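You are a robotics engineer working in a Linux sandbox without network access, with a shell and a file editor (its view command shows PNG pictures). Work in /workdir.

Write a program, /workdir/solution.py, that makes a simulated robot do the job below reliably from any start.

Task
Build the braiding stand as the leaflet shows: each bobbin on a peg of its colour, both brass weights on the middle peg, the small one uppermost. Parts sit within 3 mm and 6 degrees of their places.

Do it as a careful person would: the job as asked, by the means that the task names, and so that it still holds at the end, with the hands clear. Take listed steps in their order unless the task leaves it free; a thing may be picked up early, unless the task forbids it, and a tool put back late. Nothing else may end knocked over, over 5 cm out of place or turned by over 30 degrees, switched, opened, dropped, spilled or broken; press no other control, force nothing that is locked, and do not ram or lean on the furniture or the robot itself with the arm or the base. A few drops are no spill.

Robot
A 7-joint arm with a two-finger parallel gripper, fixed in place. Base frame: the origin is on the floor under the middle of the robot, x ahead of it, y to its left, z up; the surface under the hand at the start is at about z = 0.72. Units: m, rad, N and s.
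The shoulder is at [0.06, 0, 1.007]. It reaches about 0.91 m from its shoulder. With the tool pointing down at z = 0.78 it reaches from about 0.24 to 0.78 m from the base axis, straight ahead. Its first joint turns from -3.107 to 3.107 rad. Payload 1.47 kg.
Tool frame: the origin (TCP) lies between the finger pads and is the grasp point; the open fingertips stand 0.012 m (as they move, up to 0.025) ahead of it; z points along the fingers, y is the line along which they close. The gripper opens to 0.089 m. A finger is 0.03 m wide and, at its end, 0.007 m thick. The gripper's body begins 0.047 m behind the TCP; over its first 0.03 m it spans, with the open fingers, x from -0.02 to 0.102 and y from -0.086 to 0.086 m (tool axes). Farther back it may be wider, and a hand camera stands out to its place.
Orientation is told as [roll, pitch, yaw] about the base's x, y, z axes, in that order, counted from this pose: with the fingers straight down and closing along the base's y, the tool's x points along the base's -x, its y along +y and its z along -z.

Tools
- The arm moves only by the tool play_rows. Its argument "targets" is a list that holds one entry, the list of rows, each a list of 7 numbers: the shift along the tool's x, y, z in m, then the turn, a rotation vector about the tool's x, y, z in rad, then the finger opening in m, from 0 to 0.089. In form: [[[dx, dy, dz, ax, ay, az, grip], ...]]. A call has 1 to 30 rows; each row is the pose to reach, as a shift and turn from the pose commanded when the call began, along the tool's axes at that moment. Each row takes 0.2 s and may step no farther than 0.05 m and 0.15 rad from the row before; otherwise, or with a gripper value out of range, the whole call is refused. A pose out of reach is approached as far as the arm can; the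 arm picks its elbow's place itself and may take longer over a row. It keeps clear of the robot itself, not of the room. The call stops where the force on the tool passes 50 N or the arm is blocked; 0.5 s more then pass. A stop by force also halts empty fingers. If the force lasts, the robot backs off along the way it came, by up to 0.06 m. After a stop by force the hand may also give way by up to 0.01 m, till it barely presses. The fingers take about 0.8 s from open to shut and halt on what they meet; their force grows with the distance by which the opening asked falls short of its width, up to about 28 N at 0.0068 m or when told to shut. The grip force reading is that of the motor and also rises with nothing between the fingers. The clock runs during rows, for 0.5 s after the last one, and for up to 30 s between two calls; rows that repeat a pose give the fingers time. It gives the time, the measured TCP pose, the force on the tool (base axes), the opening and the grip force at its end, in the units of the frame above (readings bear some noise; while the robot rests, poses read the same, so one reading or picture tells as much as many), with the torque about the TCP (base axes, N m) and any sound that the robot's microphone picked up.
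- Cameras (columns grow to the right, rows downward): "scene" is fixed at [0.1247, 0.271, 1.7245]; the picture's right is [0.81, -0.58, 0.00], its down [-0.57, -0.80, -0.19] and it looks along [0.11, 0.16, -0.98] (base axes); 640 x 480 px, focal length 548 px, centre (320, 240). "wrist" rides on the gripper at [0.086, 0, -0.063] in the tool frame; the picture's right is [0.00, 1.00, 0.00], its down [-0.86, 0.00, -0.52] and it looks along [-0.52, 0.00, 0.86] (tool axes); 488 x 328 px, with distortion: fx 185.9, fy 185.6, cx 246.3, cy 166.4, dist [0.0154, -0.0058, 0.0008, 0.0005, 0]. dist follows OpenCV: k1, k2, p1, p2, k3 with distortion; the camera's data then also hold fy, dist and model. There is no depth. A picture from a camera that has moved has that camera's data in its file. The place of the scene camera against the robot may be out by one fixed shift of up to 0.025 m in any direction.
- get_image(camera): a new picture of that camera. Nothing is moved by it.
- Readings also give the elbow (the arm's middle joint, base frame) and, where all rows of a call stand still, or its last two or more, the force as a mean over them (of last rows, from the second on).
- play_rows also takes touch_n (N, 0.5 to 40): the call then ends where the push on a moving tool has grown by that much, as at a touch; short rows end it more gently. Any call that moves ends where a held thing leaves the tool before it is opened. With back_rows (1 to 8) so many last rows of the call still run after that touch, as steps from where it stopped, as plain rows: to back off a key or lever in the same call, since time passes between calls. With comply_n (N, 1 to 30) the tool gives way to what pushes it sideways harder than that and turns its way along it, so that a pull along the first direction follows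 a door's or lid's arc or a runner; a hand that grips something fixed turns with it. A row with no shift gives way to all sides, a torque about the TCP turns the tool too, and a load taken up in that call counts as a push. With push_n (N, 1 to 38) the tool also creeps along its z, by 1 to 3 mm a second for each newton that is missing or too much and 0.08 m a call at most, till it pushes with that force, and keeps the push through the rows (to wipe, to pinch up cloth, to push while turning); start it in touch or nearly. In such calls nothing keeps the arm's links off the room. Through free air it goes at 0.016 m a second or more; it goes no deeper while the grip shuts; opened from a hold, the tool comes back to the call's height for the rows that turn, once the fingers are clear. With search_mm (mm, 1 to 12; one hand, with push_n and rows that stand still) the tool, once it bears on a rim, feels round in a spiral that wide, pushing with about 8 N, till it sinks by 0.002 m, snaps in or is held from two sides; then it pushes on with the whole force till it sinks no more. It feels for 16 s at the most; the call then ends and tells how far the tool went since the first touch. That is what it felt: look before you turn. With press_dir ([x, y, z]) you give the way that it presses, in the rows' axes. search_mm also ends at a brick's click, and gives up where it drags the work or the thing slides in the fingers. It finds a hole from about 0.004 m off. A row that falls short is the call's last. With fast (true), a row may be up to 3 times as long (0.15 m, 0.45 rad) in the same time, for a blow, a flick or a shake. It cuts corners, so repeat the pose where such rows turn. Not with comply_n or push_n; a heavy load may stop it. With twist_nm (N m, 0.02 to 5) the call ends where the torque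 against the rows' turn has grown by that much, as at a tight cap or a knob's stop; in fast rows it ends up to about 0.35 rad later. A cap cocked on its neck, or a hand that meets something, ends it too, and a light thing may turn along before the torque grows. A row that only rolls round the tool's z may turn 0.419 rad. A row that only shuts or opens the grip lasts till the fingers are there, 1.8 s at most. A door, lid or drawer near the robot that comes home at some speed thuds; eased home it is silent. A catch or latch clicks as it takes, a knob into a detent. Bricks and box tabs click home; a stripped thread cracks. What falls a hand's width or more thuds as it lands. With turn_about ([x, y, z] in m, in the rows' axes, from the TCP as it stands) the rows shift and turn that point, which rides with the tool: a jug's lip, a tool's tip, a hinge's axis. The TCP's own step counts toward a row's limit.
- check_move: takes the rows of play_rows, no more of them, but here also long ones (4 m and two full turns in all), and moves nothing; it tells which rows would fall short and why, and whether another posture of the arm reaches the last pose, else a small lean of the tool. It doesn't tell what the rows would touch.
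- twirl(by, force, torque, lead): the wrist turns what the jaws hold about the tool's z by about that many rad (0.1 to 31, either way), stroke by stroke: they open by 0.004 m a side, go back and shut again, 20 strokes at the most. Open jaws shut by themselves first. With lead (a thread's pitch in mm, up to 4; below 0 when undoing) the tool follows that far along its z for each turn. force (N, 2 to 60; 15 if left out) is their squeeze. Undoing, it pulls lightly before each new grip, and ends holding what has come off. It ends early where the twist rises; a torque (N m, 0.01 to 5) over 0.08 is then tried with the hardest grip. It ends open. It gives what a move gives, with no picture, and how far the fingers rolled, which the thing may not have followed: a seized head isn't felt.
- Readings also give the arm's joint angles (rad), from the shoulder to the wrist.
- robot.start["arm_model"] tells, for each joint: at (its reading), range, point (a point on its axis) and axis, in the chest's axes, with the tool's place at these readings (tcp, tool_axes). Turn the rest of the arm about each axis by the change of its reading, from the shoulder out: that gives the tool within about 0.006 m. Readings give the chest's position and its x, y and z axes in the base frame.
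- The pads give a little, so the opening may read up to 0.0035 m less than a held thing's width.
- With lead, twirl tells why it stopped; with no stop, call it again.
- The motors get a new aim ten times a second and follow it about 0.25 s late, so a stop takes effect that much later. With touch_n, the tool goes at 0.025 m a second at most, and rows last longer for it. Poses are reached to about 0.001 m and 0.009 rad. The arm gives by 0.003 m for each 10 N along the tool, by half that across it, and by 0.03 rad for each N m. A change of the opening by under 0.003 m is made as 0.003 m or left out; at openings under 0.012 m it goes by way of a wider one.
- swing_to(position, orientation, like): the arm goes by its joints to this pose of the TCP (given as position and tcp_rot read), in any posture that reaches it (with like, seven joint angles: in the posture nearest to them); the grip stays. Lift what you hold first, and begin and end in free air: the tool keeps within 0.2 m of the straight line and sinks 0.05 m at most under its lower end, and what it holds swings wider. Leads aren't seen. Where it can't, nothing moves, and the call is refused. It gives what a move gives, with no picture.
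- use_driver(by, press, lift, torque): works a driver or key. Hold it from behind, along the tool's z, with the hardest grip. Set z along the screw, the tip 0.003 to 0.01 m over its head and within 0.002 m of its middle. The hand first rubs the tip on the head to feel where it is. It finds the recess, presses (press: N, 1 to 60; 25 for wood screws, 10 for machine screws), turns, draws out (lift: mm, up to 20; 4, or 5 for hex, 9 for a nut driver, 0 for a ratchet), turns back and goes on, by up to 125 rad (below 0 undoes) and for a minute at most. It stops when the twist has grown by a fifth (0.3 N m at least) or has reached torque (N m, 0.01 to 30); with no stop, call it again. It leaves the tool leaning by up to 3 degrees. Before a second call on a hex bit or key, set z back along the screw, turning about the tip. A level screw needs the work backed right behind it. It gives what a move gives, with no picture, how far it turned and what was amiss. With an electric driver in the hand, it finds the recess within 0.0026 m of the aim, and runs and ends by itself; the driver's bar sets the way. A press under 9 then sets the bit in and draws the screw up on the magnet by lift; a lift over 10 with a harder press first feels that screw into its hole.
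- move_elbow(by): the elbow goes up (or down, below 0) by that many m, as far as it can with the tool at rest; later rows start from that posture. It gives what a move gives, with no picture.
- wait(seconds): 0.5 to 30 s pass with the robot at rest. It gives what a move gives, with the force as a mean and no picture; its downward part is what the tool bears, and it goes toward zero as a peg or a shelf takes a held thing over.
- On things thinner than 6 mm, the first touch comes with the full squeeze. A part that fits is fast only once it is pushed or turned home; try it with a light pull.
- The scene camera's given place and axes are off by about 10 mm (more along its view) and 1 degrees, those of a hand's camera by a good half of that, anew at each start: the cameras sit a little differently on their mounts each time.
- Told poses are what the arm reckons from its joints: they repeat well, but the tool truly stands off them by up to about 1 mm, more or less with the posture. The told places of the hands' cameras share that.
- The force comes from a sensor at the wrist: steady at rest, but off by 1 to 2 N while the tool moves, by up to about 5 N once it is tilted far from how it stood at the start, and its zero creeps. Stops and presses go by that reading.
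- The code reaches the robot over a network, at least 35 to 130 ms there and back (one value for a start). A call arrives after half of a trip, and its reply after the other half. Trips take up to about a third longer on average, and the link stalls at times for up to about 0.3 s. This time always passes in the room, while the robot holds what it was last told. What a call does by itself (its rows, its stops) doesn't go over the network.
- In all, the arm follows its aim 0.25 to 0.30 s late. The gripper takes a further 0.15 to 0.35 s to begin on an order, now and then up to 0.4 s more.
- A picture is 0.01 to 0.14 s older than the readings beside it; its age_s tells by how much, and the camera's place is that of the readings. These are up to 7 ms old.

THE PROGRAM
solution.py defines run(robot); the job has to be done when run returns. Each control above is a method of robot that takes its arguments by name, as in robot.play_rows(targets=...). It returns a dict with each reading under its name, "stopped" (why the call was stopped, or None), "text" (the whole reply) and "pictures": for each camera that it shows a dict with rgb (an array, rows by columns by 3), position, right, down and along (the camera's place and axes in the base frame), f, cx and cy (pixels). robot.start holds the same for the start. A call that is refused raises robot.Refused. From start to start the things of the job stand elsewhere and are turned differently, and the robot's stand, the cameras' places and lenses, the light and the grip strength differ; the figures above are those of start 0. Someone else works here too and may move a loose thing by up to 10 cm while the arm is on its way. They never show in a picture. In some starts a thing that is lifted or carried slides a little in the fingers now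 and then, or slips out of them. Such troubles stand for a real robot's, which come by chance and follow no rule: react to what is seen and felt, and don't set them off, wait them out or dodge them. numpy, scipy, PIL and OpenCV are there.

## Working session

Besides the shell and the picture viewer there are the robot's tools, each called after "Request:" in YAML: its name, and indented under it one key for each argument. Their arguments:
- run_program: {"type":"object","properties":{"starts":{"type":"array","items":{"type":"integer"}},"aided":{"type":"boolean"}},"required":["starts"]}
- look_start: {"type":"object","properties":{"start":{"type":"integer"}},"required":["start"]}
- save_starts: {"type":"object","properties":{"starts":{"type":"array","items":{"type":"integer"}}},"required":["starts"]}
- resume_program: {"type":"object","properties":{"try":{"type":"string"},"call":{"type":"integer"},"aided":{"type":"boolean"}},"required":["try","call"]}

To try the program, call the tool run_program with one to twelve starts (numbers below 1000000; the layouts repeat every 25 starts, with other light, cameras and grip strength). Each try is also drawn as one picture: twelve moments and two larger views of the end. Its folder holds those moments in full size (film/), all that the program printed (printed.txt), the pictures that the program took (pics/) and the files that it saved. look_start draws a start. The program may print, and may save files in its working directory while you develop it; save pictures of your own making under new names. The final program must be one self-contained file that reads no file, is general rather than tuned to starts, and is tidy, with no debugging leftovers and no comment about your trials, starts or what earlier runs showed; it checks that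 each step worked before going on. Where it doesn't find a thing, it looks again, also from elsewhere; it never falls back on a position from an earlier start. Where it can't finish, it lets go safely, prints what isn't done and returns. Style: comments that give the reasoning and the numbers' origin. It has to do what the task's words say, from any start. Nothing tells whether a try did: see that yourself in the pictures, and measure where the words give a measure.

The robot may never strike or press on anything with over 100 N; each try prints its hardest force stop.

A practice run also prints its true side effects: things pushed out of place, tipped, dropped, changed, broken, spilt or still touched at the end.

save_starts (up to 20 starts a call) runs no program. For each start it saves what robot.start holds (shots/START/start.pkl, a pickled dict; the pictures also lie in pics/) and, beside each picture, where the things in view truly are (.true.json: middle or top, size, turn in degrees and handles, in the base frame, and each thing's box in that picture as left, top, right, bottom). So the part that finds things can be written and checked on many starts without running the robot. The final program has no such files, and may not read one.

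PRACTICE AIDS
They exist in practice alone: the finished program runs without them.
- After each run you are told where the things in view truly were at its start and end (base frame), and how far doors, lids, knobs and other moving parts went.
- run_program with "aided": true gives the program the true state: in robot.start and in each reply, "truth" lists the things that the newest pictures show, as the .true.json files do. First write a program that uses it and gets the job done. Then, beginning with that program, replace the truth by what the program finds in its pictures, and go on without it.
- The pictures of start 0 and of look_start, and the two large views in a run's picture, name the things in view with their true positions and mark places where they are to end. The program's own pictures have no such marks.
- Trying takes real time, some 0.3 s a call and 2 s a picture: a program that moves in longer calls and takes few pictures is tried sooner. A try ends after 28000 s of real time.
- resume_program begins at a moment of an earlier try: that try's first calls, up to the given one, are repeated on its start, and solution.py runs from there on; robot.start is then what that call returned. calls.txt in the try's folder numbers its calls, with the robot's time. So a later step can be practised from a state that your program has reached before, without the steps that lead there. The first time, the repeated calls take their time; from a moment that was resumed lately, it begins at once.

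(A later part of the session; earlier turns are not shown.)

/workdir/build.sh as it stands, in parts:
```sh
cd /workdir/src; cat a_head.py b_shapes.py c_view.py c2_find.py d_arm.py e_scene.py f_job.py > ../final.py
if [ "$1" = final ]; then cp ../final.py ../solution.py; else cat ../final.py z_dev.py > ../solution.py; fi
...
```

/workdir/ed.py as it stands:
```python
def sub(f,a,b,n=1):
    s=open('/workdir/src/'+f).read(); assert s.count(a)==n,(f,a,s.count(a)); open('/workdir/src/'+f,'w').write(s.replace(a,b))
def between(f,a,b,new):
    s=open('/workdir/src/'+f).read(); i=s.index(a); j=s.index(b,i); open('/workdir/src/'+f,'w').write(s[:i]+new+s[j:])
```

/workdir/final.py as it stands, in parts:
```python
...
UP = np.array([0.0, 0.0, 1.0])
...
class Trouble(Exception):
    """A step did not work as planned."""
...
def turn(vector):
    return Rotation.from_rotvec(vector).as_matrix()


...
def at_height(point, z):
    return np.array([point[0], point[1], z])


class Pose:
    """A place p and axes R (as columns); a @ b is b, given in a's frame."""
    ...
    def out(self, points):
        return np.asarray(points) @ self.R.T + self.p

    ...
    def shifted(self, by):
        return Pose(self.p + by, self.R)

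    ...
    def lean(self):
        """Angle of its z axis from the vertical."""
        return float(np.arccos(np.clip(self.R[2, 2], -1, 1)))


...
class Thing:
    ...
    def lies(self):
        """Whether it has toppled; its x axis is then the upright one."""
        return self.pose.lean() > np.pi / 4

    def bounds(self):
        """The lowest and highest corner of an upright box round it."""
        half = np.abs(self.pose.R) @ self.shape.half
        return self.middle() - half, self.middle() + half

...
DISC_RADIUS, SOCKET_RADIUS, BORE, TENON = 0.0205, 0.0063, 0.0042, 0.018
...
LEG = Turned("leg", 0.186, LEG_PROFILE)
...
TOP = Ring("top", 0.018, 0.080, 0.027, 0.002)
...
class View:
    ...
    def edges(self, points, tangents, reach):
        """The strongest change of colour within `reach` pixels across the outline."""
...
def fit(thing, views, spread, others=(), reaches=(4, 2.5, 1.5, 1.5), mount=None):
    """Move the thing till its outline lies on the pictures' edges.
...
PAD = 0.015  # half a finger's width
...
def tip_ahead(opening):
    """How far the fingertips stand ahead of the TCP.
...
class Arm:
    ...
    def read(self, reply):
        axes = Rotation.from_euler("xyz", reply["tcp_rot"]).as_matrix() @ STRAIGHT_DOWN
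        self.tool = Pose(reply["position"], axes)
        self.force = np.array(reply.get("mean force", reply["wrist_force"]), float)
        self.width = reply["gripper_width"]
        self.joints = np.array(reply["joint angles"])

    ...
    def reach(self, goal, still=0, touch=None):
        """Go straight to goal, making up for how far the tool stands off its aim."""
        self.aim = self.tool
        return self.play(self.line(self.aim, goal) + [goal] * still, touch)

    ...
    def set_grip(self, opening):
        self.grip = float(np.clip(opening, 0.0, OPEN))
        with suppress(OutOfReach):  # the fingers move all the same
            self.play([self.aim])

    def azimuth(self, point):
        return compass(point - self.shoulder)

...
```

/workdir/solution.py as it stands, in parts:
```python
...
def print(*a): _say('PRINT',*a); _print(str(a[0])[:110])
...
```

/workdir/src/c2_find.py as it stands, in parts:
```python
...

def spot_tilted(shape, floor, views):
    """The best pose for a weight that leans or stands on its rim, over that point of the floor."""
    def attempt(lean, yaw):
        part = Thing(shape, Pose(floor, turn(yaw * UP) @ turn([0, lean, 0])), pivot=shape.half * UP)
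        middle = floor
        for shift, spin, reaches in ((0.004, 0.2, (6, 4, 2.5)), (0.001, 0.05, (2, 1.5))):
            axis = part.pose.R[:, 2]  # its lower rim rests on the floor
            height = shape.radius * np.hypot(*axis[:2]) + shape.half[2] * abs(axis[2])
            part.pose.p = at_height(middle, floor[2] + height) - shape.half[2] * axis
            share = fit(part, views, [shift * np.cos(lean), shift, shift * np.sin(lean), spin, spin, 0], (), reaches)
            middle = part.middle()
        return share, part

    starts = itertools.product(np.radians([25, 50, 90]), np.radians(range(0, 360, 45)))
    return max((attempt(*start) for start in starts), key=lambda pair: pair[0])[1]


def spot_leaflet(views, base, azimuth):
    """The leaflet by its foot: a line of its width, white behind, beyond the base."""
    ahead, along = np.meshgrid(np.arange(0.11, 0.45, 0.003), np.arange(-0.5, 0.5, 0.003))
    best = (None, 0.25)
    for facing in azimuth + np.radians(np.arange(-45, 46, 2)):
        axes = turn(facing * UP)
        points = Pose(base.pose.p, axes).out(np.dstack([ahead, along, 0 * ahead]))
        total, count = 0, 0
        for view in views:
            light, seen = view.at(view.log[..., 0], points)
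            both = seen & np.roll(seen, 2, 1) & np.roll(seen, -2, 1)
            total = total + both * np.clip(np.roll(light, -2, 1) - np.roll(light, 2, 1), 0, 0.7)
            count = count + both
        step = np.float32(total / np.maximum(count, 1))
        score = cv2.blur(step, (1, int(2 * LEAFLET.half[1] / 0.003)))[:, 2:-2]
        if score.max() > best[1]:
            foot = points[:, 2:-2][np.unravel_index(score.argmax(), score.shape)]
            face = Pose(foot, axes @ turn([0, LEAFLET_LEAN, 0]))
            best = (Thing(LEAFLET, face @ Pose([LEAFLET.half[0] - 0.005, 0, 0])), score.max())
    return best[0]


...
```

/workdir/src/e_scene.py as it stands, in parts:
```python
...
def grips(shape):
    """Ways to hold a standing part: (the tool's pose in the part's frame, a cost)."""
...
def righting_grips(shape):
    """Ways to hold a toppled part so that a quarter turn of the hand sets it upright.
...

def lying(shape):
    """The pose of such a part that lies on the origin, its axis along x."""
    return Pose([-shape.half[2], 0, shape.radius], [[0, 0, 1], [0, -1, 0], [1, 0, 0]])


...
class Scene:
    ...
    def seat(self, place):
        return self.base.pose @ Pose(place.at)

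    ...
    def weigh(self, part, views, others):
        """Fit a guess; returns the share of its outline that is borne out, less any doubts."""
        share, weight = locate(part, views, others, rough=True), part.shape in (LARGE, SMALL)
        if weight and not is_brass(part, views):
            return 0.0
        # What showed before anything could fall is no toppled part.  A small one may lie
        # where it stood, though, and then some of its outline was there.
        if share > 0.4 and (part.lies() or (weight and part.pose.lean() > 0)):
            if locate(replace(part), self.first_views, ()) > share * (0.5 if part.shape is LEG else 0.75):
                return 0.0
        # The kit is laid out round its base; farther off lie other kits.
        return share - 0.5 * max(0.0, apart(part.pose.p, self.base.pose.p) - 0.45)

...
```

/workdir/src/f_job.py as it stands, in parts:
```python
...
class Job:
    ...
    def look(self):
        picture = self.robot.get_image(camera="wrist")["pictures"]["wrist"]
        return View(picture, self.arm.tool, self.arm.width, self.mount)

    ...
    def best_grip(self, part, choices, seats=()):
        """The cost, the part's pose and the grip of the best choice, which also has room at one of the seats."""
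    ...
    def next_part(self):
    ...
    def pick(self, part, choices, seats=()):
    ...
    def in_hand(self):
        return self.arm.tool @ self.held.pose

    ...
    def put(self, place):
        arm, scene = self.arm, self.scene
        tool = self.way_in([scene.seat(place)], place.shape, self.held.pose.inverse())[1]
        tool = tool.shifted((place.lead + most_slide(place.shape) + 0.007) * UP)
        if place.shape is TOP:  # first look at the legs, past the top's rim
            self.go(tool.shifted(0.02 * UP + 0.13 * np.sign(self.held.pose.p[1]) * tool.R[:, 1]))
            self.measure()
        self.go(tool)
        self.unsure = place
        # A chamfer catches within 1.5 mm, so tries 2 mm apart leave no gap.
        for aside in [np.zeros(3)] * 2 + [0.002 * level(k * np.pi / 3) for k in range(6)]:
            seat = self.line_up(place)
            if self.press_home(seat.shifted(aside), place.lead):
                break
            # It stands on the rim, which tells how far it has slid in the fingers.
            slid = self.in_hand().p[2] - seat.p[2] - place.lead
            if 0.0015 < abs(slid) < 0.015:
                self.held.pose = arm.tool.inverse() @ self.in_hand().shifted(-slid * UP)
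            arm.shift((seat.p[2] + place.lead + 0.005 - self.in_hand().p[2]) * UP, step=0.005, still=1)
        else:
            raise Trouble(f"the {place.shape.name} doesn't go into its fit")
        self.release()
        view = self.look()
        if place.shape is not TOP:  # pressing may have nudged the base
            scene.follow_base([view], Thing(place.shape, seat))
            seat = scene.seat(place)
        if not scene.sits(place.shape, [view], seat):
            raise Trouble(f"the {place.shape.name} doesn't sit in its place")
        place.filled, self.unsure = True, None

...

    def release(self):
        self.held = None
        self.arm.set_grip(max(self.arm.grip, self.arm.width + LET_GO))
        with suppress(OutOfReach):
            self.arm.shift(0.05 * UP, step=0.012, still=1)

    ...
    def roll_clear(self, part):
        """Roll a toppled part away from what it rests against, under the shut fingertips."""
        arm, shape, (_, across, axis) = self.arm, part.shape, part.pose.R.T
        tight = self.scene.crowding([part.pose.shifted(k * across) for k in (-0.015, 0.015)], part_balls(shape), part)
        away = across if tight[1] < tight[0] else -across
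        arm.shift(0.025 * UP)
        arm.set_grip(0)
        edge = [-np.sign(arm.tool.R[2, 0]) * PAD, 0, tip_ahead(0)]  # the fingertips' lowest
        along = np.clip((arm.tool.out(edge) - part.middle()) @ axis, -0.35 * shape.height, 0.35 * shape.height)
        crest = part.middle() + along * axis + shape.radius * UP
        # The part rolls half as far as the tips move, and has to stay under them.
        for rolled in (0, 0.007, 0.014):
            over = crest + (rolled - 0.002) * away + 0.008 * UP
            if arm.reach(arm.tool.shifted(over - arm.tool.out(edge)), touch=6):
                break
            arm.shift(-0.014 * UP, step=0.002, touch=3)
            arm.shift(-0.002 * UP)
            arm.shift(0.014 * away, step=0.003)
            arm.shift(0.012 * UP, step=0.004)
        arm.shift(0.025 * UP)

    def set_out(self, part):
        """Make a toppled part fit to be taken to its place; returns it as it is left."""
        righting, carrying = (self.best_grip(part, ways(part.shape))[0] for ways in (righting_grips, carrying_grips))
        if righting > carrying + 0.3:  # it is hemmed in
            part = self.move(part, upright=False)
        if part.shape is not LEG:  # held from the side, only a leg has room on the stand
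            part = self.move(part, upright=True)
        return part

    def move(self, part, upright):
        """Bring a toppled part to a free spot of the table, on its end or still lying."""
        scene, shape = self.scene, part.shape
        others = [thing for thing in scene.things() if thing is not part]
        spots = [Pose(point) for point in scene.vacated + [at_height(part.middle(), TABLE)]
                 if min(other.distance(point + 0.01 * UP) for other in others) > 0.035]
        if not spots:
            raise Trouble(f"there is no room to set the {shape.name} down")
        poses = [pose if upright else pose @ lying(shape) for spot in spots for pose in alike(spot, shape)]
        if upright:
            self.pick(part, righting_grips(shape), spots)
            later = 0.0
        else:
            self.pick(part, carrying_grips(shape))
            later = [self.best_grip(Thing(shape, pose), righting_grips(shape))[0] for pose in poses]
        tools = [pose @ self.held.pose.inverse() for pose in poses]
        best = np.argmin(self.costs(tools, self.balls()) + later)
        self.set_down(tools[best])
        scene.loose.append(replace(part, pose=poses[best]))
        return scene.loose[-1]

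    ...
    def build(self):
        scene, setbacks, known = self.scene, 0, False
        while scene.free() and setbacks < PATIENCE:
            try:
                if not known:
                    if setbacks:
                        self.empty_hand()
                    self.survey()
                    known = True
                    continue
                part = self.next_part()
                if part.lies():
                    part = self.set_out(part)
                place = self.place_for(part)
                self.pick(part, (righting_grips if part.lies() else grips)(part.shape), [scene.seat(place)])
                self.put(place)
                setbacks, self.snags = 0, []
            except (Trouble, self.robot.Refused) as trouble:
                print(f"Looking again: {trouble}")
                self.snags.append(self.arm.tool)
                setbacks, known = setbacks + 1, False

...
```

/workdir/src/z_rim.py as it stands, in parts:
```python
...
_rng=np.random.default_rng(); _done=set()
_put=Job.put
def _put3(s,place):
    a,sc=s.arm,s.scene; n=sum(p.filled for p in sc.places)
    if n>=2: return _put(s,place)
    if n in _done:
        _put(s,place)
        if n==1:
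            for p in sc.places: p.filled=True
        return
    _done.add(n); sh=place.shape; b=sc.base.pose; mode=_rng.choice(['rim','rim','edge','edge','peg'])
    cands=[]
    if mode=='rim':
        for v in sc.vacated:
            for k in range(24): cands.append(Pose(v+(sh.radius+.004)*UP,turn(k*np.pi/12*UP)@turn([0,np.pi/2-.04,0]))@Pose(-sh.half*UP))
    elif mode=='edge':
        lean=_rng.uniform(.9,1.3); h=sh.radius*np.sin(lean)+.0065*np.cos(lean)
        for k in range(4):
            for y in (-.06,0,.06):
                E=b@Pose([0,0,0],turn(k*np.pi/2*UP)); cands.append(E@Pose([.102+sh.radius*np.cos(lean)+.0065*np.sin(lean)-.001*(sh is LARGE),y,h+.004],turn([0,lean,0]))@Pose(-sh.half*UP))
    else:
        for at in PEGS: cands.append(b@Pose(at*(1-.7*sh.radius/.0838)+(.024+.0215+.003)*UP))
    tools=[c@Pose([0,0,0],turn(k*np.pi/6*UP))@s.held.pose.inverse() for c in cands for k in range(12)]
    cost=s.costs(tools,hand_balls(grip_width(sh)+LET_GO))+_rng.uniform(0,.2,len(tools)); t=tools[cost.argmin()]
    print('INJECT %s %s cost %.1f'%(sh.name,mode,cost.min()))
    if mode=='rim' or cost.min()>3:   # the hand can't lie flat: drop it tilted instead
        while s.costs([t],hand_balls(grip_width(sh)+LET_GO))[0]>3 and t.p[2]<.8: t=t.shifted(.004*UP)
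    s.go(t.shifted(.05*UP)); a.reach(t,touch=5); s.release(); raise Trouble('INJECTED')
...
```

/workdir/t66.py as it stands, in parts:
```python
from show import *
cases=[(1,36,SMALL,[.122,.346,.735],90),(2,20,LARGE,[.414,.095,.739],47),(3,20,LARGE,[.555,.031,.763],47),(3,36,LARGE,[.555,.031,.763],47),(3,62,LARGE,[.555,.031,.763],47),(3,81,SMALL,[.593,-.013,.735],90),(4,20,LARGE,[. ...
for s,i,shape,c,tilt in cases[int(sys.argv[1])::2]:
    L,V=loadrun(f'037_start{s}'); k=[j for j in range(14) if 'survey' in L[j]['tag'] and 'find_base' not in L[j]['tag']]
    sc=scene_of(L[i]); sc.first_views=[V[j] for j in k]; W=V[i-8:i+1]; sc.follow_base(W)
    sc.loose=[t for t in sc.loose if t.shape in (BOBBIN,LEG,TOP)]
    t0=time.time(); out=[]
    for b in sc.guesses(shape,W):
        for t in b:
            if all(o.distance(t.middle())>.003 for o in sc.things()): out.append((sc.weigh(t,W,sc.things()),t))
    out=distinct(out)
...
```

```bash
cd /workdir && cat > e1.py <<'E'
from ed import *
between('c2_find.py','def spot_tilted(','def spot_leaflet(','''def spot_tilted(shape, floor, views):
    """The best pose for a weight that stands on its rim or leans, over that point of the floor."""
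    def attempt(lean, yaw):
        part = Thing(shape, Pose(floor, turn(yaw * UP) @ turn([0, lean, 0])), pivot=shape.half * UP)
        middle, leans = floor, lean < np.pi / 2
        for shift, spin, reaches in ((0.004, 0.2, (6, 4, 2.5)), (0.001, 0.05, (2, 1.5))):
            axis = part.pose.R[:, 2]  # its lower rim rests on the floor
            height = shape.radius * np.hypot(*axis[:2]) + shape.half[2] * abs(axis[2])
            part.pose.p = at_height(middle, floor[2] + height) - shape.half[2] * axis
            spread = [shift * np.cos(lean), shift, shift * np.sin(lean), spin, spin * leans, 0]
            share, middle = fit(part, views, spread, (), reaches), part.middle()
        return share - 0.05 * leans, part  # a free lean always fits a little better

    starts = itertools.product(np.radians([25, 45, 65, 90]), np.radians(range(0, 360, 45)))
    return max((attempt(*start) for start in starts), key=lambda pair: pair[0])[1]


''')
sub('b_shapes.py','''    def bounds(self):''','''    def is_askew(self):
        """Whether it has toppled, or leans by more than the error of a fit."""
        return self.pose.lean() > 0.05

    def bounds(self):''')
sub('e_scene.py','''(weight and part.pose.lean() > 0))''','''(weight and part.is_askew()))''')
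sub('e_scene.py','''def lying(shape):''','''def upright_grips(part):
    """Ways to hold a part so that it can be stood on its end."""
    return righting_grips(part.shape) if part.lies() else grips(part.shape)


def lying(shape):''')
sub('d_arm.py','''    def azimuth(self, point):''','''    def lowest_tip(self):
        """The point midway between the fingertips' lowest edges."""
        return self.tool.out([-np.sign(self.tool.R[2, 0]) * PAD, 0, tip_ahead(self.width)])

    def azimuth(self, point):''')
sub('f_job.py','''        edge = [-np.sign(arm.tool.R[2, 0]) * PAD, 0, tip_ahead(0)]  # the fingertips' lowest
''','')
sub('f_job.py','arm.tool.out(edge)','arm.lowest_tip()',2)
between('f_job.py','    def set_out(','    def move(','''    def set_out(self, part):
        """Make a part that has fallen fit to be taken to its place; returns it as it is left."""
        if part.lies():
            righting, carrying = (self.best_grip(part, ways(part.shape))[0]
                                  for ways in (righting_grips, carrying_grips))
            if righting > carrying + 0.3:  # it is hemmed in
                part = self.move(part, upright=False)
        # Held from the side, only a leg has room on the stand; and a small part's lean is known only roughly.
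        if part.is_askew() and part.shape not in (LEG, TOP):
            part = self.move(part, upright=True)
        return part

''')
sub('f_job.py','''"""Bring a toppled part to a free spot''','''"""Bring a fallen part to a free spot''')
sub('f_job.py','''self.pick(part, righting_grips(shape), spots)''','''self.pick(part, upright_grips(part), spots)''')
sub('f_job.py','''                part = self.next_part()
                if part.lies():
                    part = self.set_out(part)
''','''                part = self.set_out(self.next_part())
''')
sub('f_job.py','''(righting_grips if part.lies() else grips)(part.shape)''','''upright_grips(part)''')
sub('f_job.py','''        self.release()
        view = self.look()
''','''        bound = self.in_hand().p[2] > seat.p[2] + 0.003
        self.release()
        if bound and place.shape not in (LEG, TOP):
            self.press_down(place.shape, seat)
        view = self.look()
''')
sub('f_job.py','''    def release(self):''','''    def press_down(self, shape, seat):
        """From above, a part that is cocked on its peg looks seated: press on it astride the peg, and feel."""
        arm, face, opening = self.arm, seat.out(shape.height * UP), self.arm.grip
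        arm.set_grip(2 * BORE + 0.007)
        arm.reach(arm.tool.shifted((face - arm.lowest_tip()) * [1, 1, 0]))
        arm.shift((face[2] - 0.001 - arm.lowest_tip()[2]) * UP, step=0.002, touch=12)
        left = arm.lowest_tip()[2] - face[2]
        arm.shift((0.04 - left) * UP, step=0.012)
        arm.set_grip(opening)
        if left > 0.003:
            raise Trouble(f"the {shape.name} is stuck on its peg")

    def release(self):''')
E
python e1.py; python t66.py 0 > o0.txt & python t66.py 1; wait; cat o0.txt
python - <<'E'
s=open('/workdir/src/z_rim.py').read()
s=s.replace("['rim','rim','edge','edge','peg']","['edge','peg','low','cock']")
s=s.replace("    cands=[]\n","""    cands=[]
    if mode=='cock':   # lie about the grasp, so that it goes on askew
        print('INJECT',sh.name,'cock'); h=s.held.pose; s.held.pose=s.grasp=h@Pose(sh.half*UP,turn([0,_rng.choice([-1,1])*_rng.uniform(.15,.45),0]))@Pose(-sh.half*UP)
        return _put3(s,place)
""")
s=s.replace("    elif mode=='edge':","""    elif mode=='low':   # half on a block or the base
        for k in range(4):
            for y in (-.06,0,.06): cands.append(b@Pose([0,0,0],turn(k*np.pi/2*UP))@Pose([.102+_rng.uniform(0,.004),y,.03]))
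    elif mode=='edge':""")
s=s.replace("    if n in _done:\n","    if n in _done:\n").replace("        _put(s,place)\n        if n==1","        _put(s,place)\n        if n==1")
open('/workdir/src/z_rim.py','w').write(s)
E
sh build.sh; cat src/z_rim.py >> solution.py; awk 'length>118' final.py
```

```text
2 20 large weight 47 15 [(0.76, [-0.0, -1.0, 0.0], 46), (0.37, [-90.0, -237.0, 1.0], 90), (0.3, [-21.0, -644.0, 1.0], 68)]
3 36 large weight 47 15 [(0.78, [1.0, 0.0, 1.0], 49), (0.32, [-193.0, -115.0, -36.0], 0), (0.3, [151.0, -123.0, -36.0], 0)]
3 81 small weight 90 13 [(0.78, [1.0, -0.0, -0.0], 90), (0.33, [-75.0, 18.0, 24.0], 90), (0.3, [107.0, -85.0, -8.0], 0)]
5 31 large weight 55 17 [(0.7, [0.0, 0.0, 0.0], 56), (0.37, [398.0, 122.0, -13.0], 0), (0.36, [-220.0, -223.0, -13.0], 0)]
7 21 large weight 46 13 [(0.74, [-1.0, -0.0, -1.0], 44), (0.34, [-212.0, -364.0, -36.0], 0), (0.31, [-118.0, -118.0, -23.0], 90)]
8 56 small weight 90 14 [(0.71, [0.0, -1.0, -0.0], 90), (0.38, [-188.0, 314.0, -8.0], 0), (0.36, [416.0, -532.0, -8.0], 0)]
1 36 small weight 90 14 [(0.67, [-0.0, -0.0, -1.0], 89), (0.39, [25.0, 381.0, -8.0], 0), (0.36, [297.0, -57.0, 25.0], 63)]
3 20 large weight 47 15 [(0.8, [1.0, 0.0, 1.0], 49), (0.31, [-193.0, -115.0, -36.0], 0), (0.29, [151.0, -123.0, -36.0], 0)]
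3 62 large weight 47 17 [(0.78, [1.0, 0.0, 0.0], 49), (0.32, [-195.0, -111.0, -23.0], 90), (0.29, [153.0, -107.0, -36.0], 0)]
4 20 large weight 48 15 [(0.72, [1.0, -1.0, -0.0], 49), (0.34, [-269.0, -37.0, -12.0], 0), (0.33, [-307.0, 444.0, -12.0], 0)]
6 36 small weight 90 9 [(0.76, [2.0, -0.0, -0.0], 90), (0.36, [486.0, -450.0, -8.0], 0), (0.35, [528.0, -492.0, -8.0], 0)]
7 48 small weight 90 13 [(0.74, [-0.0, 0.0, -0.0], 90), (0.38, [-91.0, 30.0, 25.0], 65), (0.31, [-31.0, 49.0, 24.0], 90)]
4 37 small weight 0 10 [(0.35, [377.0, 344.0, 759.0], 90), (0.29, [754.0, -48.0, 727.0], 0), (0.27, [419.0, 384.0, 759.0], 90)]
```

Request:
run_program:
  starts: [9,10,11,12,13,14,15,16]
  aided: true

```text
start 9: the program ran to its end; ended at 430 s after 181 calls; force stops 0; side effects: none; picture: runs/038_start9/film.png
truly, at the start (base frame, m): braiding stand base middle [0.447, -0.029, 0.747], turned -92.0 degrees; large counterweight middle [0.395, -0.191, 0.726], turned -21.0 degrees; small counterweight middle [0.364, -0.282, 0.726], turned -88.0 degrees; red braiding bobbin middle [0.523, -0.305, 0.738], turned -131.0 degrees; red braiding bobbin middle [0.336, -0.208, 0.738], turned -177.0 degrees; yellow braiding bobbin middle [0.595, -0.143, 0.738], turned 147.0 degrees; yellow braiding bobbin middle [0.389, -0.357, 0.738], turned 110.0 degrees; blue braiding bobbin middle [0.63, -0.217, 0.738], turned -90.0 degrees; blue braiding bobbin middle [0.615, -0.379, 0.738], turned 144.0 degrees; green braiding bobbin middle [0.473, -0.196, 0.738], turned 64.0 degrees; green braiding bobbin middle [0.736, -0.266, 0.738], turned -121.0 degrees; braiding stand leg middle [0.545, 0.245, 0.821], turned -94.0 degrees; braiding stand leg middle [0.605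, 0.241, 0.821], turned -94.0 degrees; braiding stand leg middle [0.54, 0.177, 0.821], turned -94.0 degrees; braiding stand leg middle [0.6, 0.173, 0.821], turned -94.0 degrees; braiding stand top middle [0.37, 0.224, 0.743], turned 66.0 degrees
truly, at the end (base frame, m): braiding stand base middle [0.447, -0.029, 0.747], turned -92.0 degrees; large counterweight middle [0.448, -0.029, 0.75], turned -127.0 degrees; small counterweight middle [0.448, -0.029, 0.763], turned -138.0 degrees; red braiding bobbin middle [0.523, -0.305, 0.738], turned -131.0 degrees; red braiding bobbin middle [0.336, -0.208, 0.738], turned -177.0 degrees; yellow braiding bobbin middle [0.595, -0.143, 0.738], turned 147.0 degrees; yellow braiding bobbin middle [0.389, -0.357, 0.738], turned 110.0 degrees; blue braiding bobbin middle [0.63, -0.217, 0.738], turned -90.0 degrees; blue braiding bobbin middle [0.615, -0.379, 0.738], turned 144.0 degrees; green braiding bobbin middle [0.473, -0.196, 0.738], turned 64.0 degrees; green braiding bobbin middle [0.736, -0.266, 0.738], turned -121.0 degrees; braiding stand leg middle [0.545, 0.245, 0.821], turned -94.0 degrees; braiding stand leg middle [0.605, 0.241, 0.821], turned -94.0 degrees; braiding stand leg middle [0.54, 0.177, 0.821], turned -94.0 degrees; braiding stand leg middle [0.6, 0.173, 0.821], turned -94.0 degrees; braiding stand top middle [0.37, 0.224, 0.743], turned 66.0 degrees
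INJECT large weight low cost 0.3
Looking again: INJECTED
Looking again: stopped in row 4: the held thing left the tool
INJECT small weight edge cost 0.4
Looking again: INJECTED
The stand is built.

start 10: the program ran to its end; ended at 500 s after 207 calls; force stops 0; side effects: none; picture: runs/038_start10/film.png
truly, at the start (base frame, m): braiding stand base middle [0.435, 0.415, 0.747], turned 50.0 degrees; large counterweight middle [0.239, 0.327, 0.726], turned 116.0 degrees; small counterweight middle [0.415, 0.218, 0.726], turned 155.0 degrees; red braiding bobbin middle [0.625, 0.341, 0.738], turned 155.0 degrees; red braiding bobbin middle [0.52, 0.243, 0.738], turned 160.0 degrees; yellow braiding bobbin middle [0.59, 0.289, 0.738], turned 75.0 degrees; yellow braiding bobbin middle [0.619, 0.188, 0.738], turned 84.0 degrees; blue braiding bobbin middle [0.682, 0.287, 0.738], turned 176.0 degrees; blue braiding bobbin middle [0.748, 0.31, 0.738], turned 6.0 degrees; green braiding bobbin middle [0.539, 0.136, 0.738], turned 50.0 degrees; green braiding bobbin middle [0.507, 0.074, 0.738], turned 50.0 degrees; braiding stand leg middle [0.293, 0.63, 0.821], turned -48.0 degrees; braiding stand leg middle [0.338, 0.67, 0.821], turned -48.0 degrees; braiding stand leg middle [0.339, 0.58, 0.821], turned -48.0 degrees; braiding stand leg middle [0.383, 0.62, 0.821], turned -48.0 degrees; braiding stand top middle [0.154, 0.513, 0.738], turned -51.0 degrees
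truly, at the end (base frame, m): braiding stand base middle [0.435, 0.415, 0.747], turned 50.0 degrees; large counterweight middle [0.435, 0.415, 0.75], turned -16.0 degrees; small counterweight middle [0.435, 0.415, 0.763], turned -105.0 degrees; red braiding bobbin middle [0.625, 0.341, 0.738], turned 155.0 degrees; red braiding bobbin middle [0.52, 0.243, 0.738], turned 160.0 degrees; yellow braiding bobbin middle [0.59, 0.289, 0.738], turned 75.0 degrees; yellow braiding bobbin middle [0.619, 0.188, 0.738], turned 84.0 degrees; blue braiding bobbin middle [0.682, 0.287, 0.738], turned 176.0 degrees; blue braiding bobbin middle [0.748, 0.31, 0.738], turned 6.0 degrees; green braiding bobbin middle [0.539, 0.136, 0.738], turned 50.0 degrees; green braiding bobbin middle [0.507, 0.074, 0.738], turned 50.0 degrees; braiding stand leg middle [0.293, 0.63, 0.821], turned -48.0 degrees; braiding stand leg middle [0.338, 0.67, 0.821], turned -48.0 degrees; braiding stand leg middle [0.339, 0.58, 0.821], turned -48.0 degrees; braiding stand leg middle [0.383, 0.62, 0.821], turned -48.0 degrees; braiding stand top middle [0.154, 0.513, 0.738], turned -51.0 degrees
INJECT large weight peg cost 0.1
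Looking again: INJECTED
Looking again: the fingers met something beside the large weight
INJECT small weight peg cost 0.2
Looking again: INJECTED
The stand is built.

start 11: the program ran to its end; ended at 379 s after 151 calls; force stops 0; side effects: none; picture: runs/038_start11/film.png
truly, at the start (base frame, m): braiding stand base middle [0.463, 0.36, 0.747], turned -129.0 degrees; large counterweight middle [0.673, 0.249, 0.726], turned 85.0 degrees; small counterweight middle [0.348, 0.232, 0.726], turned -130.0 degrees; red braiding bobbin middle [0.704, 0.322, 0.738], turned -30.0 degrees; red braiding bobbin middle [0.615, 0.031, 0.738], turned 63.0 degrees; yellow braiding bobbin middle [0.477, 0.01, 0.738], turned 165.0 degrees; yellow braiding bobbin middle [0.769, 0.183, 0.738], turned 4.0 degrees; blue braiding bobbin middle [0.453, 0.096, 0.738], turned 84.0 degrees; blue braiding bobbin middle [0.492, 0.164, 0.738], turned 23.0 degrees; green braiding bobbin middle [0.559, 0.238, 0.738], turned -112.0 degrees; green braiding bobbin middle [0.696, 0.109, 0.738], turned 40.0 degrees; braiding stand leg middle [0.297, 0.62, 0.821], turned -53.0 degrees; braiding stand leg middle [0.345, 0.655, 0.821], turned -53.0 degrees; braiding stand leg middle [0.338, 0.565, 0.821], turned -53.0 degrees; braiding stand leg middle [0.386, 0.601, 0.821], turned -53.0 degrees; braiding stand top middle [0.233, 0.468, 0.743], turned 48.0 degrees
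truly, at the end (base frame, m): braiding stand base middle [0.463, 0.36, 0.747], turned -129.0 degrees; large counterweight middle [0.463, 0.36, 0.75], turned -66.0 degrees; small counterweight middle [0.463, 0.36, 0.763], turned -104.0 degrees; red braiding bobbin middle [0.704, 0.322, 0.738], turned -30.0 degrees; red braiding bobbin middle [0.615, 0.031, 0.738], turned 63.0 degrees; yellow braiding bobbin middle [0.477, 0.01, 0.738], turned 165.0 degrees; yellow braiding bobbin middle [0.769, 0.183, 0.738], turned 4.0 degrees; blue braiding bobbin middle [0.453, 0.096, 0.738], turned 84.0 degrees; green braiding bobbin middle [0.559, 0.238, 0.738], turned -112.0 degrees; green braiding bobbin middle [0.696, 0.109, 0.738], turned 40.0 degrees; braiding stand leg middle [0.297, 0.62, 0.821], turned -53.0 degrees; braiding stand leg middle [0.345, 0.655, 0.821], turned -53.0 degrees; braiding stand leg middle [0.338, 0.565, 0.821], turned -53.0 degrees; braiding stand leg middle [0.386, 0.601, 0.821], turned -53.0 degrees; braiding stand top middle [0.233, 0.468, 0.743], turned 48.0 degrees; leaflet middle [0.721, 0.519, 0.853], turned -40.0 degrees
INJECT large weight peg cost 0.1
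Looking again: INJECTED
INJECT small weight edge cost 0.9
Looking again: INJECTED
The stand is built.

start 12: the program ran to its end; ended at 333 s after 137 calls; force stops 0; side effects: none; picture: runs/038_start12/film.png
truly, at the start (base frame, m): braiding stand base middle [0.378, 0.447, 0.747], turned 47.0 degrees; large counterweight middle [0.468, 0.213, 0.726], turned -130.0 degrees; small counterweight middle [0.528, 0.186, 0.726], turned 178.0 degrees; red braiding bobbin middle [0.488, 0.066, 0.738], turned 140.0 degrees; red braiding bobbin middle [0.322, 0.261, 0.738], turned 53.0 degrees; yellow braiding bobbin middle [0.524, 0.36, 0.738], turned 14.0 degrees; yellow braiding bobbin middle [0.653, 0.231, 0.738], turned 153.0 degrees; blue braiding bobbin middle [0.515, 0.269, 0.738], turned -130.0 degrees; blue braiding bobbin middle [0.621, 0.288, 0.738], turned 74.0 degrees; green braiding bobbin middle [0.603, 0.378, 0.738], turned -88.0 degrees; green braiding bobbin middle [0.355, 0.198, 0.738], turned -126.0 degrees; braiding stand leg middle [0.26, 0.663, 0.821], turned -39.0 degrees; braiding stand leg middle [0.298, 0.71, 0.821], turned -39.0 degrees; braiding stand leg middle [0.312, 0.62, 0.821], turned -39.0 degrees; braiding stand leg middle [0.35, 0.667, 0.821], turned -39.0 degrees; braiding stand top middle [0.121, 0.566, 0.743], turned -113.0 degrees
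truly, at the end (base frame, m): braiding stand base middle [0.378, 0.447, 0.747], turned 47.0 degrees; large counterweight middle [0.378, 0.447, 0.75], turned 178.0 degrees; small counterweight middle [0.378, 0.447, 0.763], turned 154.0 degrees; red braiding bobbin middle [0.488, 0.066, 0.738], turned 140.0 degrees; red braiding bobbin middle [0.322, 0.261, 0.738], turned 53.0 degrees; yellow braiding bobbin middle [0.524, 0.36, 0.738], turned 14.0 degrees; yellow braiding bobbin middle [0.653, 0.231, 0.738], turned 153.0 degrees; blue braiding bobbin middle [0.515, 0.269, 0.738], turned -130.0 degrees; blue braiding bobbin middle [0.621, 0.288, 0.738], turned 74.0 degrees; green braiding bobbin middle [0.603, 0.378, 0.738], turned -88.0 degrees; green braiding bobbin middle [0.355, 0.198, 0.738], turned -126.0 degrees; braiding stand leg middle [0.26, 0.663, 0.821], turned -39.0 degrees; braiding stand leg middle [0.298, 0.71, 0.821], turned -39.0 degrees; braiding stand leg middle [0.312, 0.62, 0.821], turned -39.0 degrees; braiding stand leg middle [0.35, 0.667, 0.821], turned -39.0 degrees; braiding stand top middle [0.121, 0.566, 0.743], turned -113.0 degrees
INJECT large weight peg cost 0.1
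Looking again: INJECTED
INJECT small weight low cost 0.3
Looking again: INJECTED
The stand is built.

start 13: the program ran to its end; ended at 803 s after 237 calls; force stops 0; side effects: braid small on the floor; picture: runs/038_start13/film.png
truly, at the start (base frame, m): braiding stand base middle [0.467, -0.055, 0.747], turned -87.0 degrees; large counterweight middle [0.277, 0.061, 0.726], turned 173.0 degrees; small counterweight middle [0.258, -0.06, 0.726], turned 172.0 degrees; red braiding bobbin middle [0.433, -0.37, 0.738], turned 150.0 degrees; red braiding bobbin middle [0.324, -0.082, 0.738], turned 8.0 degrees; yellow braiding bobbin middle [0.586, -0.292, 0.738], turned -47.0 degrees; yellow braiding bobbin middle [0.57, -0.215, 0.738], turned -136.0 degrees; blue braiding bobbin middle [0.667, -0.383, 0.738], turned 5.0 degrees; blue braiding bobbin middle [0.428, -0.217, 0.738], turned -174.0 degrees; green braiding bobbin middle [0.367, -0.27, 0.738], turned -117.0 degrees; green braiding bobbin middle [0.327, -0.398, 0.738], turned 91.0 degrees; braiding stand leg middle [0.557, 0.202, 0.821], turned -110.0 degrees; braiding stand leg middle [0.613, 0.182, 0.821], turned -110.0 degrees; braiding stand leg middle [0.534, 0.139, 0.821], turned -110.0 degrees; braiding stand leg middle [0.59, 0.118, 0.821], turned -110.0 degrees; braiding stand top middle [0.38, 0.225, 0.743], turned -85.0 degrees
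truly, at the end (base frame, m): braiding stand base middle [0.466, -0.055, 0.747], turned -87.0 degrees; large counterweight middle [0.466, -0.055, 0.75], turned -90.0 degrees; red braiding bobbin middle [0.433, -0.37, 0.738], turned 150.0 degrees; red braiding bobbin middle [0.324, -0.082, 0.738], turned 8.0 degrees; yellow braiding bobbin middle [0.586, -0.292, 0.738], turned -47.0 degrees; yellow braiding bobbin middle [0.57, -0.215, 0.738], turned -136.0 degrees; blue braiding bobbin middle [0.667, -0.383, 0.738], turned 5.0 degrees; blue braiding bobbin middle [0.428, -0.217, 0.738], turned -174.0 degrees; green braiding bobbin middle [0.367, -0.27, 0.738], turned -117.0 degrees; green braiding bobbin middle [0.327, -0.398, 0.738], turned 91.0 degrees; braiding stand leg middle [0.557, 0.202, 0.821], turned -110.0 degrees; braiding stand leg middle [0.613, 0.182, 0.821], turned -110.0 degrees; braiding stand leg middle [0.534, 0.139, 0.821], turned -110.0 degrees; braiding stand leg middle [0.59, 0.118, 0.821], turned -110.0 degrees; braiding stand top middle [0.38, 0.225, 0.743], turned -85.0 degrees; swift peg middle [0.458, 0.45, 0.783], turned -90.0 degrees
INJECT
INJECT small weight low cost 0.4
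Looking again: stopped in row 5: the held thing left the tool
Looking again: no small weight is in sight
Looking again: no small weight is in sight
Looking again: no small weight is in sight
Looking again: no small weight is in sight
Looking again: no small weight is in sight
Not fitted: 1 x small weight, 8 x bobbin, 4 x leg, 1 x top

start 14: the program ran to its end; ended at 277 s after 123 calls; force stops 0; side effects: none; picture: runs/038_start14/film.png
truly, at the start (base frame, m): braiding stand base middle [0.367, 0.368, 0.747], turned -49.0 degrees; large counterweight middle [0.192, 0.286, 0.726], turned 111.0 degrees; small counterweight middle [0.455, 0.23, 0.726], turned 85.0 degrees; red braiding bobbin middle [0.434, 0.146, 0.738], turned 171.0 degrees; red braiding bobbin middle [0.327, 0.178, 0.738], turned -148.0 degrees; yellow braiding bobbin middle [0.643, 0.118, 0.738], turned -92.0 degrees; yellow braiding bobbin middle [0.492, 0.474, 0.738], turned 83.0 degrees; blue braiding bobbin middle [0.595, 0.344, 0.738], turned -136.0 degrees; blue braiding bobbin middle [0.53, 0.241, 0.738], turned 11.0 degrees; green braiding bobbin middle [0.549, 0.048, 0.738], turned 116.0 degrees; green braiding bobbin middle [0.511, -0.025, 0.738], turned -1.0 degrees; braiding stand leg middle [0.261, 0.575, 0.821], turned -48.0 degrees; braiding stand leg middle [0.305, 0.616, 0.821], turned -48.0 degrees; braiding stand leg middle [0.307, 0.525, 0.821], turned -48.0 degrees; braiding stand leg middle [0.351, 0.565, 0.821], turned -48.0 degrees; braiding stand top middle [0.148, 0.511, 0.743], turned -136.0 degrees
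truly, at the end (base frame, m): braiding stand base middle [0.367, 0.368, 0.747], turned -49.0 degrees; large counterweight middle [0.367, 0.368, 0.75], turned -124.0 degrees; small counterweight middle [0.367, 0.368, 0.763], turned 11.0 degrees; red braiding bobbin middle [0.434, 0.146, 0.738], turned 171.0 degrees; red braiding bobbin middle [0.327, 0.178, 0.738], turned -148.0 degrees; yellow braiding bobbin middle [0.643, 0.118, 0.738], turned -92.0 degrees; yellow braiding bobbin middle [0.492, 0.474, 0.738], turned 83.0 degrees; blue braiding bobbin middle [0.595, 0.344, 0.738], turned -136.0 degrees; blue braiding bobbin middle [0.53, 0.241, 0.738], turned 11.0 degrees; green braiding bobbin middle [0.549, 0.048, 0.738], turned 116.0 degrees; green braiding bobbin middle [0.511, -0.025, 0.738], turned -1.0 degrees; braiding stand leg middle [0.261, 0.575, 0.821], turned -48.0 degrees; braiding stand leg middle [0.305, 0.616, 0.821], turned -48.0 degrees; braiding stand leg middle [0.307, 0.525, 0.821], turned -48.0 degrees; braiding stand leg middle [0.351, 0.565, 0.821], turned -48.0 degrees; leg block middle [0.306, 0.57, 0.733], turned -48.0 degrees
INJECT large weight edge cost 8.3
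Looking again: INJECTED
INJECT
The stand is built.

start 15: the program ran to its end; ended at 440 s after 182 calls; force stops 0; side effects: none; picture: runs/038_start15/film.png
truly, at the start (base frame, m): braiding stand base middle [0.445, 0.117, 0.747], turned -93.0 degrees; large counterweight middle [0.471, 0.344, 0.726], turned -55.0 degrees; small counterweight middle [0.274, 0.156, 0.726], turned -6.0 degrees; red braiding bobbin middle [0.54, -0.123, 0.738], turned -50.0 degrees; red braiding bobbin middle [0.291, -0.139, 0.738], turned 168.0 degrees; yellow braiding bobbin middle [0.366, -0.045, 0.738], turned 120.0 degrees; yellow braiding bobbin middle [0.295, -0.026, 0.738], turned -20.0 degrees; blue braiding bobbin middle [0.61, -0.08, 0.738], turned 105.0 degrees; blue braiding bobbin middle [0.446, -0.149, 0.738], turned -113.0 degrees; green braiding bobbin middle [0.357, -0.155, 0.738], turned 12.0 degrees; green braiding bobbin middle [0.443, -0.058, 0.738], turned 108.0 degrees; braiding stand leg middle [0.557, 0.341, 0.821], turned -88.0 degrees; braiding stand leg middle [0.617, 0.343, 0.821], turned -88.0 degrees; braiding stand leg middle [0.559, 0.273, 0.821], turned -88.0 degrees; braiding stand leg middle [0.619, 0.275, 0.821], turned -88.0 degrees; braiding stand top middle [0.323, 0.388, 0.742], turned -136.0 degrees
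truly, at the end (base frame, m): braiding stand base middle [0.445, 0.117, 0.747], turned -93.0 degrees; large counterweight middle [0.445, 0.118, 0.75], turned -148.0 degrees; small counterweight middle [0.445, 0.118, 0.763], turned -147.0 degrees; red braiding bobbin middle [0.54, -0.123, 0.738], turned -50.0 degrees; red braiding bobbin middle [0.291, -0.139, 0.738], turned 168.0 degrees; yellow braiding bobbin middle [0.366, -0.045, 0.738], turned 120.0 degrees; yellow braiding bobbin middle [0.295, -0.026, 0.738], turned -20.0 degrees; blue braiding bobbin middle [0.61, -0.08, 0.738], turned 105.0 degrees; blue braiding bobbin middle [0.446, -0.149, 0.738], turned -113.0 degrees; green braiding bobbin middle [0.357, -0.155, 0.738], turned 12.0 degrees; green braiding bobbin middle [0.443, -0.058, 0.738], turned 108.0 degrees; braiding stand leg middle [0.557, 0.341, 0.821], turned -88.0 degrees; braiding stand leg middle [0.617, 0.343, 0.821], turned -88.0 degrees; braiding stand leg middle [0.559, 0.273, 0.821], turned -88.0 degrees; braiding stand leg middle [0.619, 0.275, 0.821], turned -88.0 degrees; braiding stand top middle [0.322, 0.389, 0.741], turned -135.0 degrees
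Looking again: stopped in row 4: the held thing left the tool
INJECT large weight peg cost 0.1
Looking again: INJECTED
INJECT small weight edge cost 0.4
Looking again: INJECTED
The stand is built.

start 16: the program ran to its end; ended at 666 s after 272 calls; force stops 0; side effects: none; picture: runs/038_start16/film.png
truly, at the start (base frame, m): braiding stand base middle [0.534, -0.027, 0.747], turned -84.0 degrees; large counterweight middle [0.509, 0.311, 0.726], turned 4.0 degrees; small counterweight middle [0.408, -0.235, 0.726], turned -99.0 degrees; red braiding bobbin middle [0.567, -0.235, 0.738], turned 111.0 degrees; red braiding bobbin middle [0.495, -0.284, 0.738], turned -35.0 degrees; yellow braiding bobbin middle [0.472, -0.18, 0.738], turned 10.0 degrees; yellow braiding bobbin middle [0.32, -0.013, 0.738], turned 77.0 degrees; blue braiding bobbin middle [0.623, -0.311, 0.738], turned -60.0 degrees; blue braiding bobbin middle [0.281, -0.142, 0.738], turned 99.0 degrees; green braiding bobbin middle [0.662, -0.252, 0.738], turned -13.0 degrees; green braiding bobbin middle [0.344, -0.274, 0.738], turned 174.0 degrees; braiding stand leg middle [0.51, 0.232, 0.821], turned -85.0 degrees; braiding stand leg middle [0.57, 0.237, 0.821], turned -85.0 degrees; braiding stand leg middle [0.517, 0.164, 0.821], turned -85.0 degrees; braiding stand leg middle [0.576, 0.17, 0.821], turned -85.0 degrees; braiding stand top middle [0.338, 0.245, 0.74], turned 36.0 degrees
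truly, at the end (base frame, m): braiding stand base middle [0.532, -0.027, 0.747], turned -83.0 degrees; large counterweight middle [0.532, -0.027, 0.75], turned -7.0 degrees; small counterweight middle [0.532, -0.027, 0.763], turned -41.0 degrees; red braiding bobbin middle [0.567, -0.235, 0.738], turned 111.0 degrees; red braiding bobbin middle [0.495, -0.284, 0.738], turned -35.0 degrees; yellow braiding bobbin middle [0.472, -0.18, 0.738], turned 10.0 degrees; yellow braiding bobbin middle [0.32, -0.013, 0.738], turned 77.0 degrees; blue braiding bobbin middle [0.623, -0.311, 0.738], turned -60.0 degrees; blue braiding bobbin middle [0.281, -0.142, 0.738], turned 99.0 degrees; green braiding bobbin middle [0.662, -0.252, 0.738], turned -13.0 degrees; green braiding bobbin middle [0.344, -0.274, 0.738], turned 174.0 degrees; braiding stand leg middle [0.576, 0.17, 0.821], turned -85.0 degrees; braiding stand top middle [0.338, 0.245, 0.74], turned 36.0 degrees; leaflet middle [0.777, 0.05, 0.853], turned -91.0 degrees; leg block middle [0.543, 0.201, 0.733], turned -85.0 degrees; rest block middle [0.374, 0.189, 0.727], turned -114.0 degrees
INJECT large weight edge cost 1.2
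Looking again: INJECTED
INJECT small weight low cost 0.3
Looking again: INJECTED
Looking again: the fingers met something beside the small weight
Looking again: the fingers met something beside the small weight
Looking again: stopped in row 6: the held thing left the tool
The stand is built.
```

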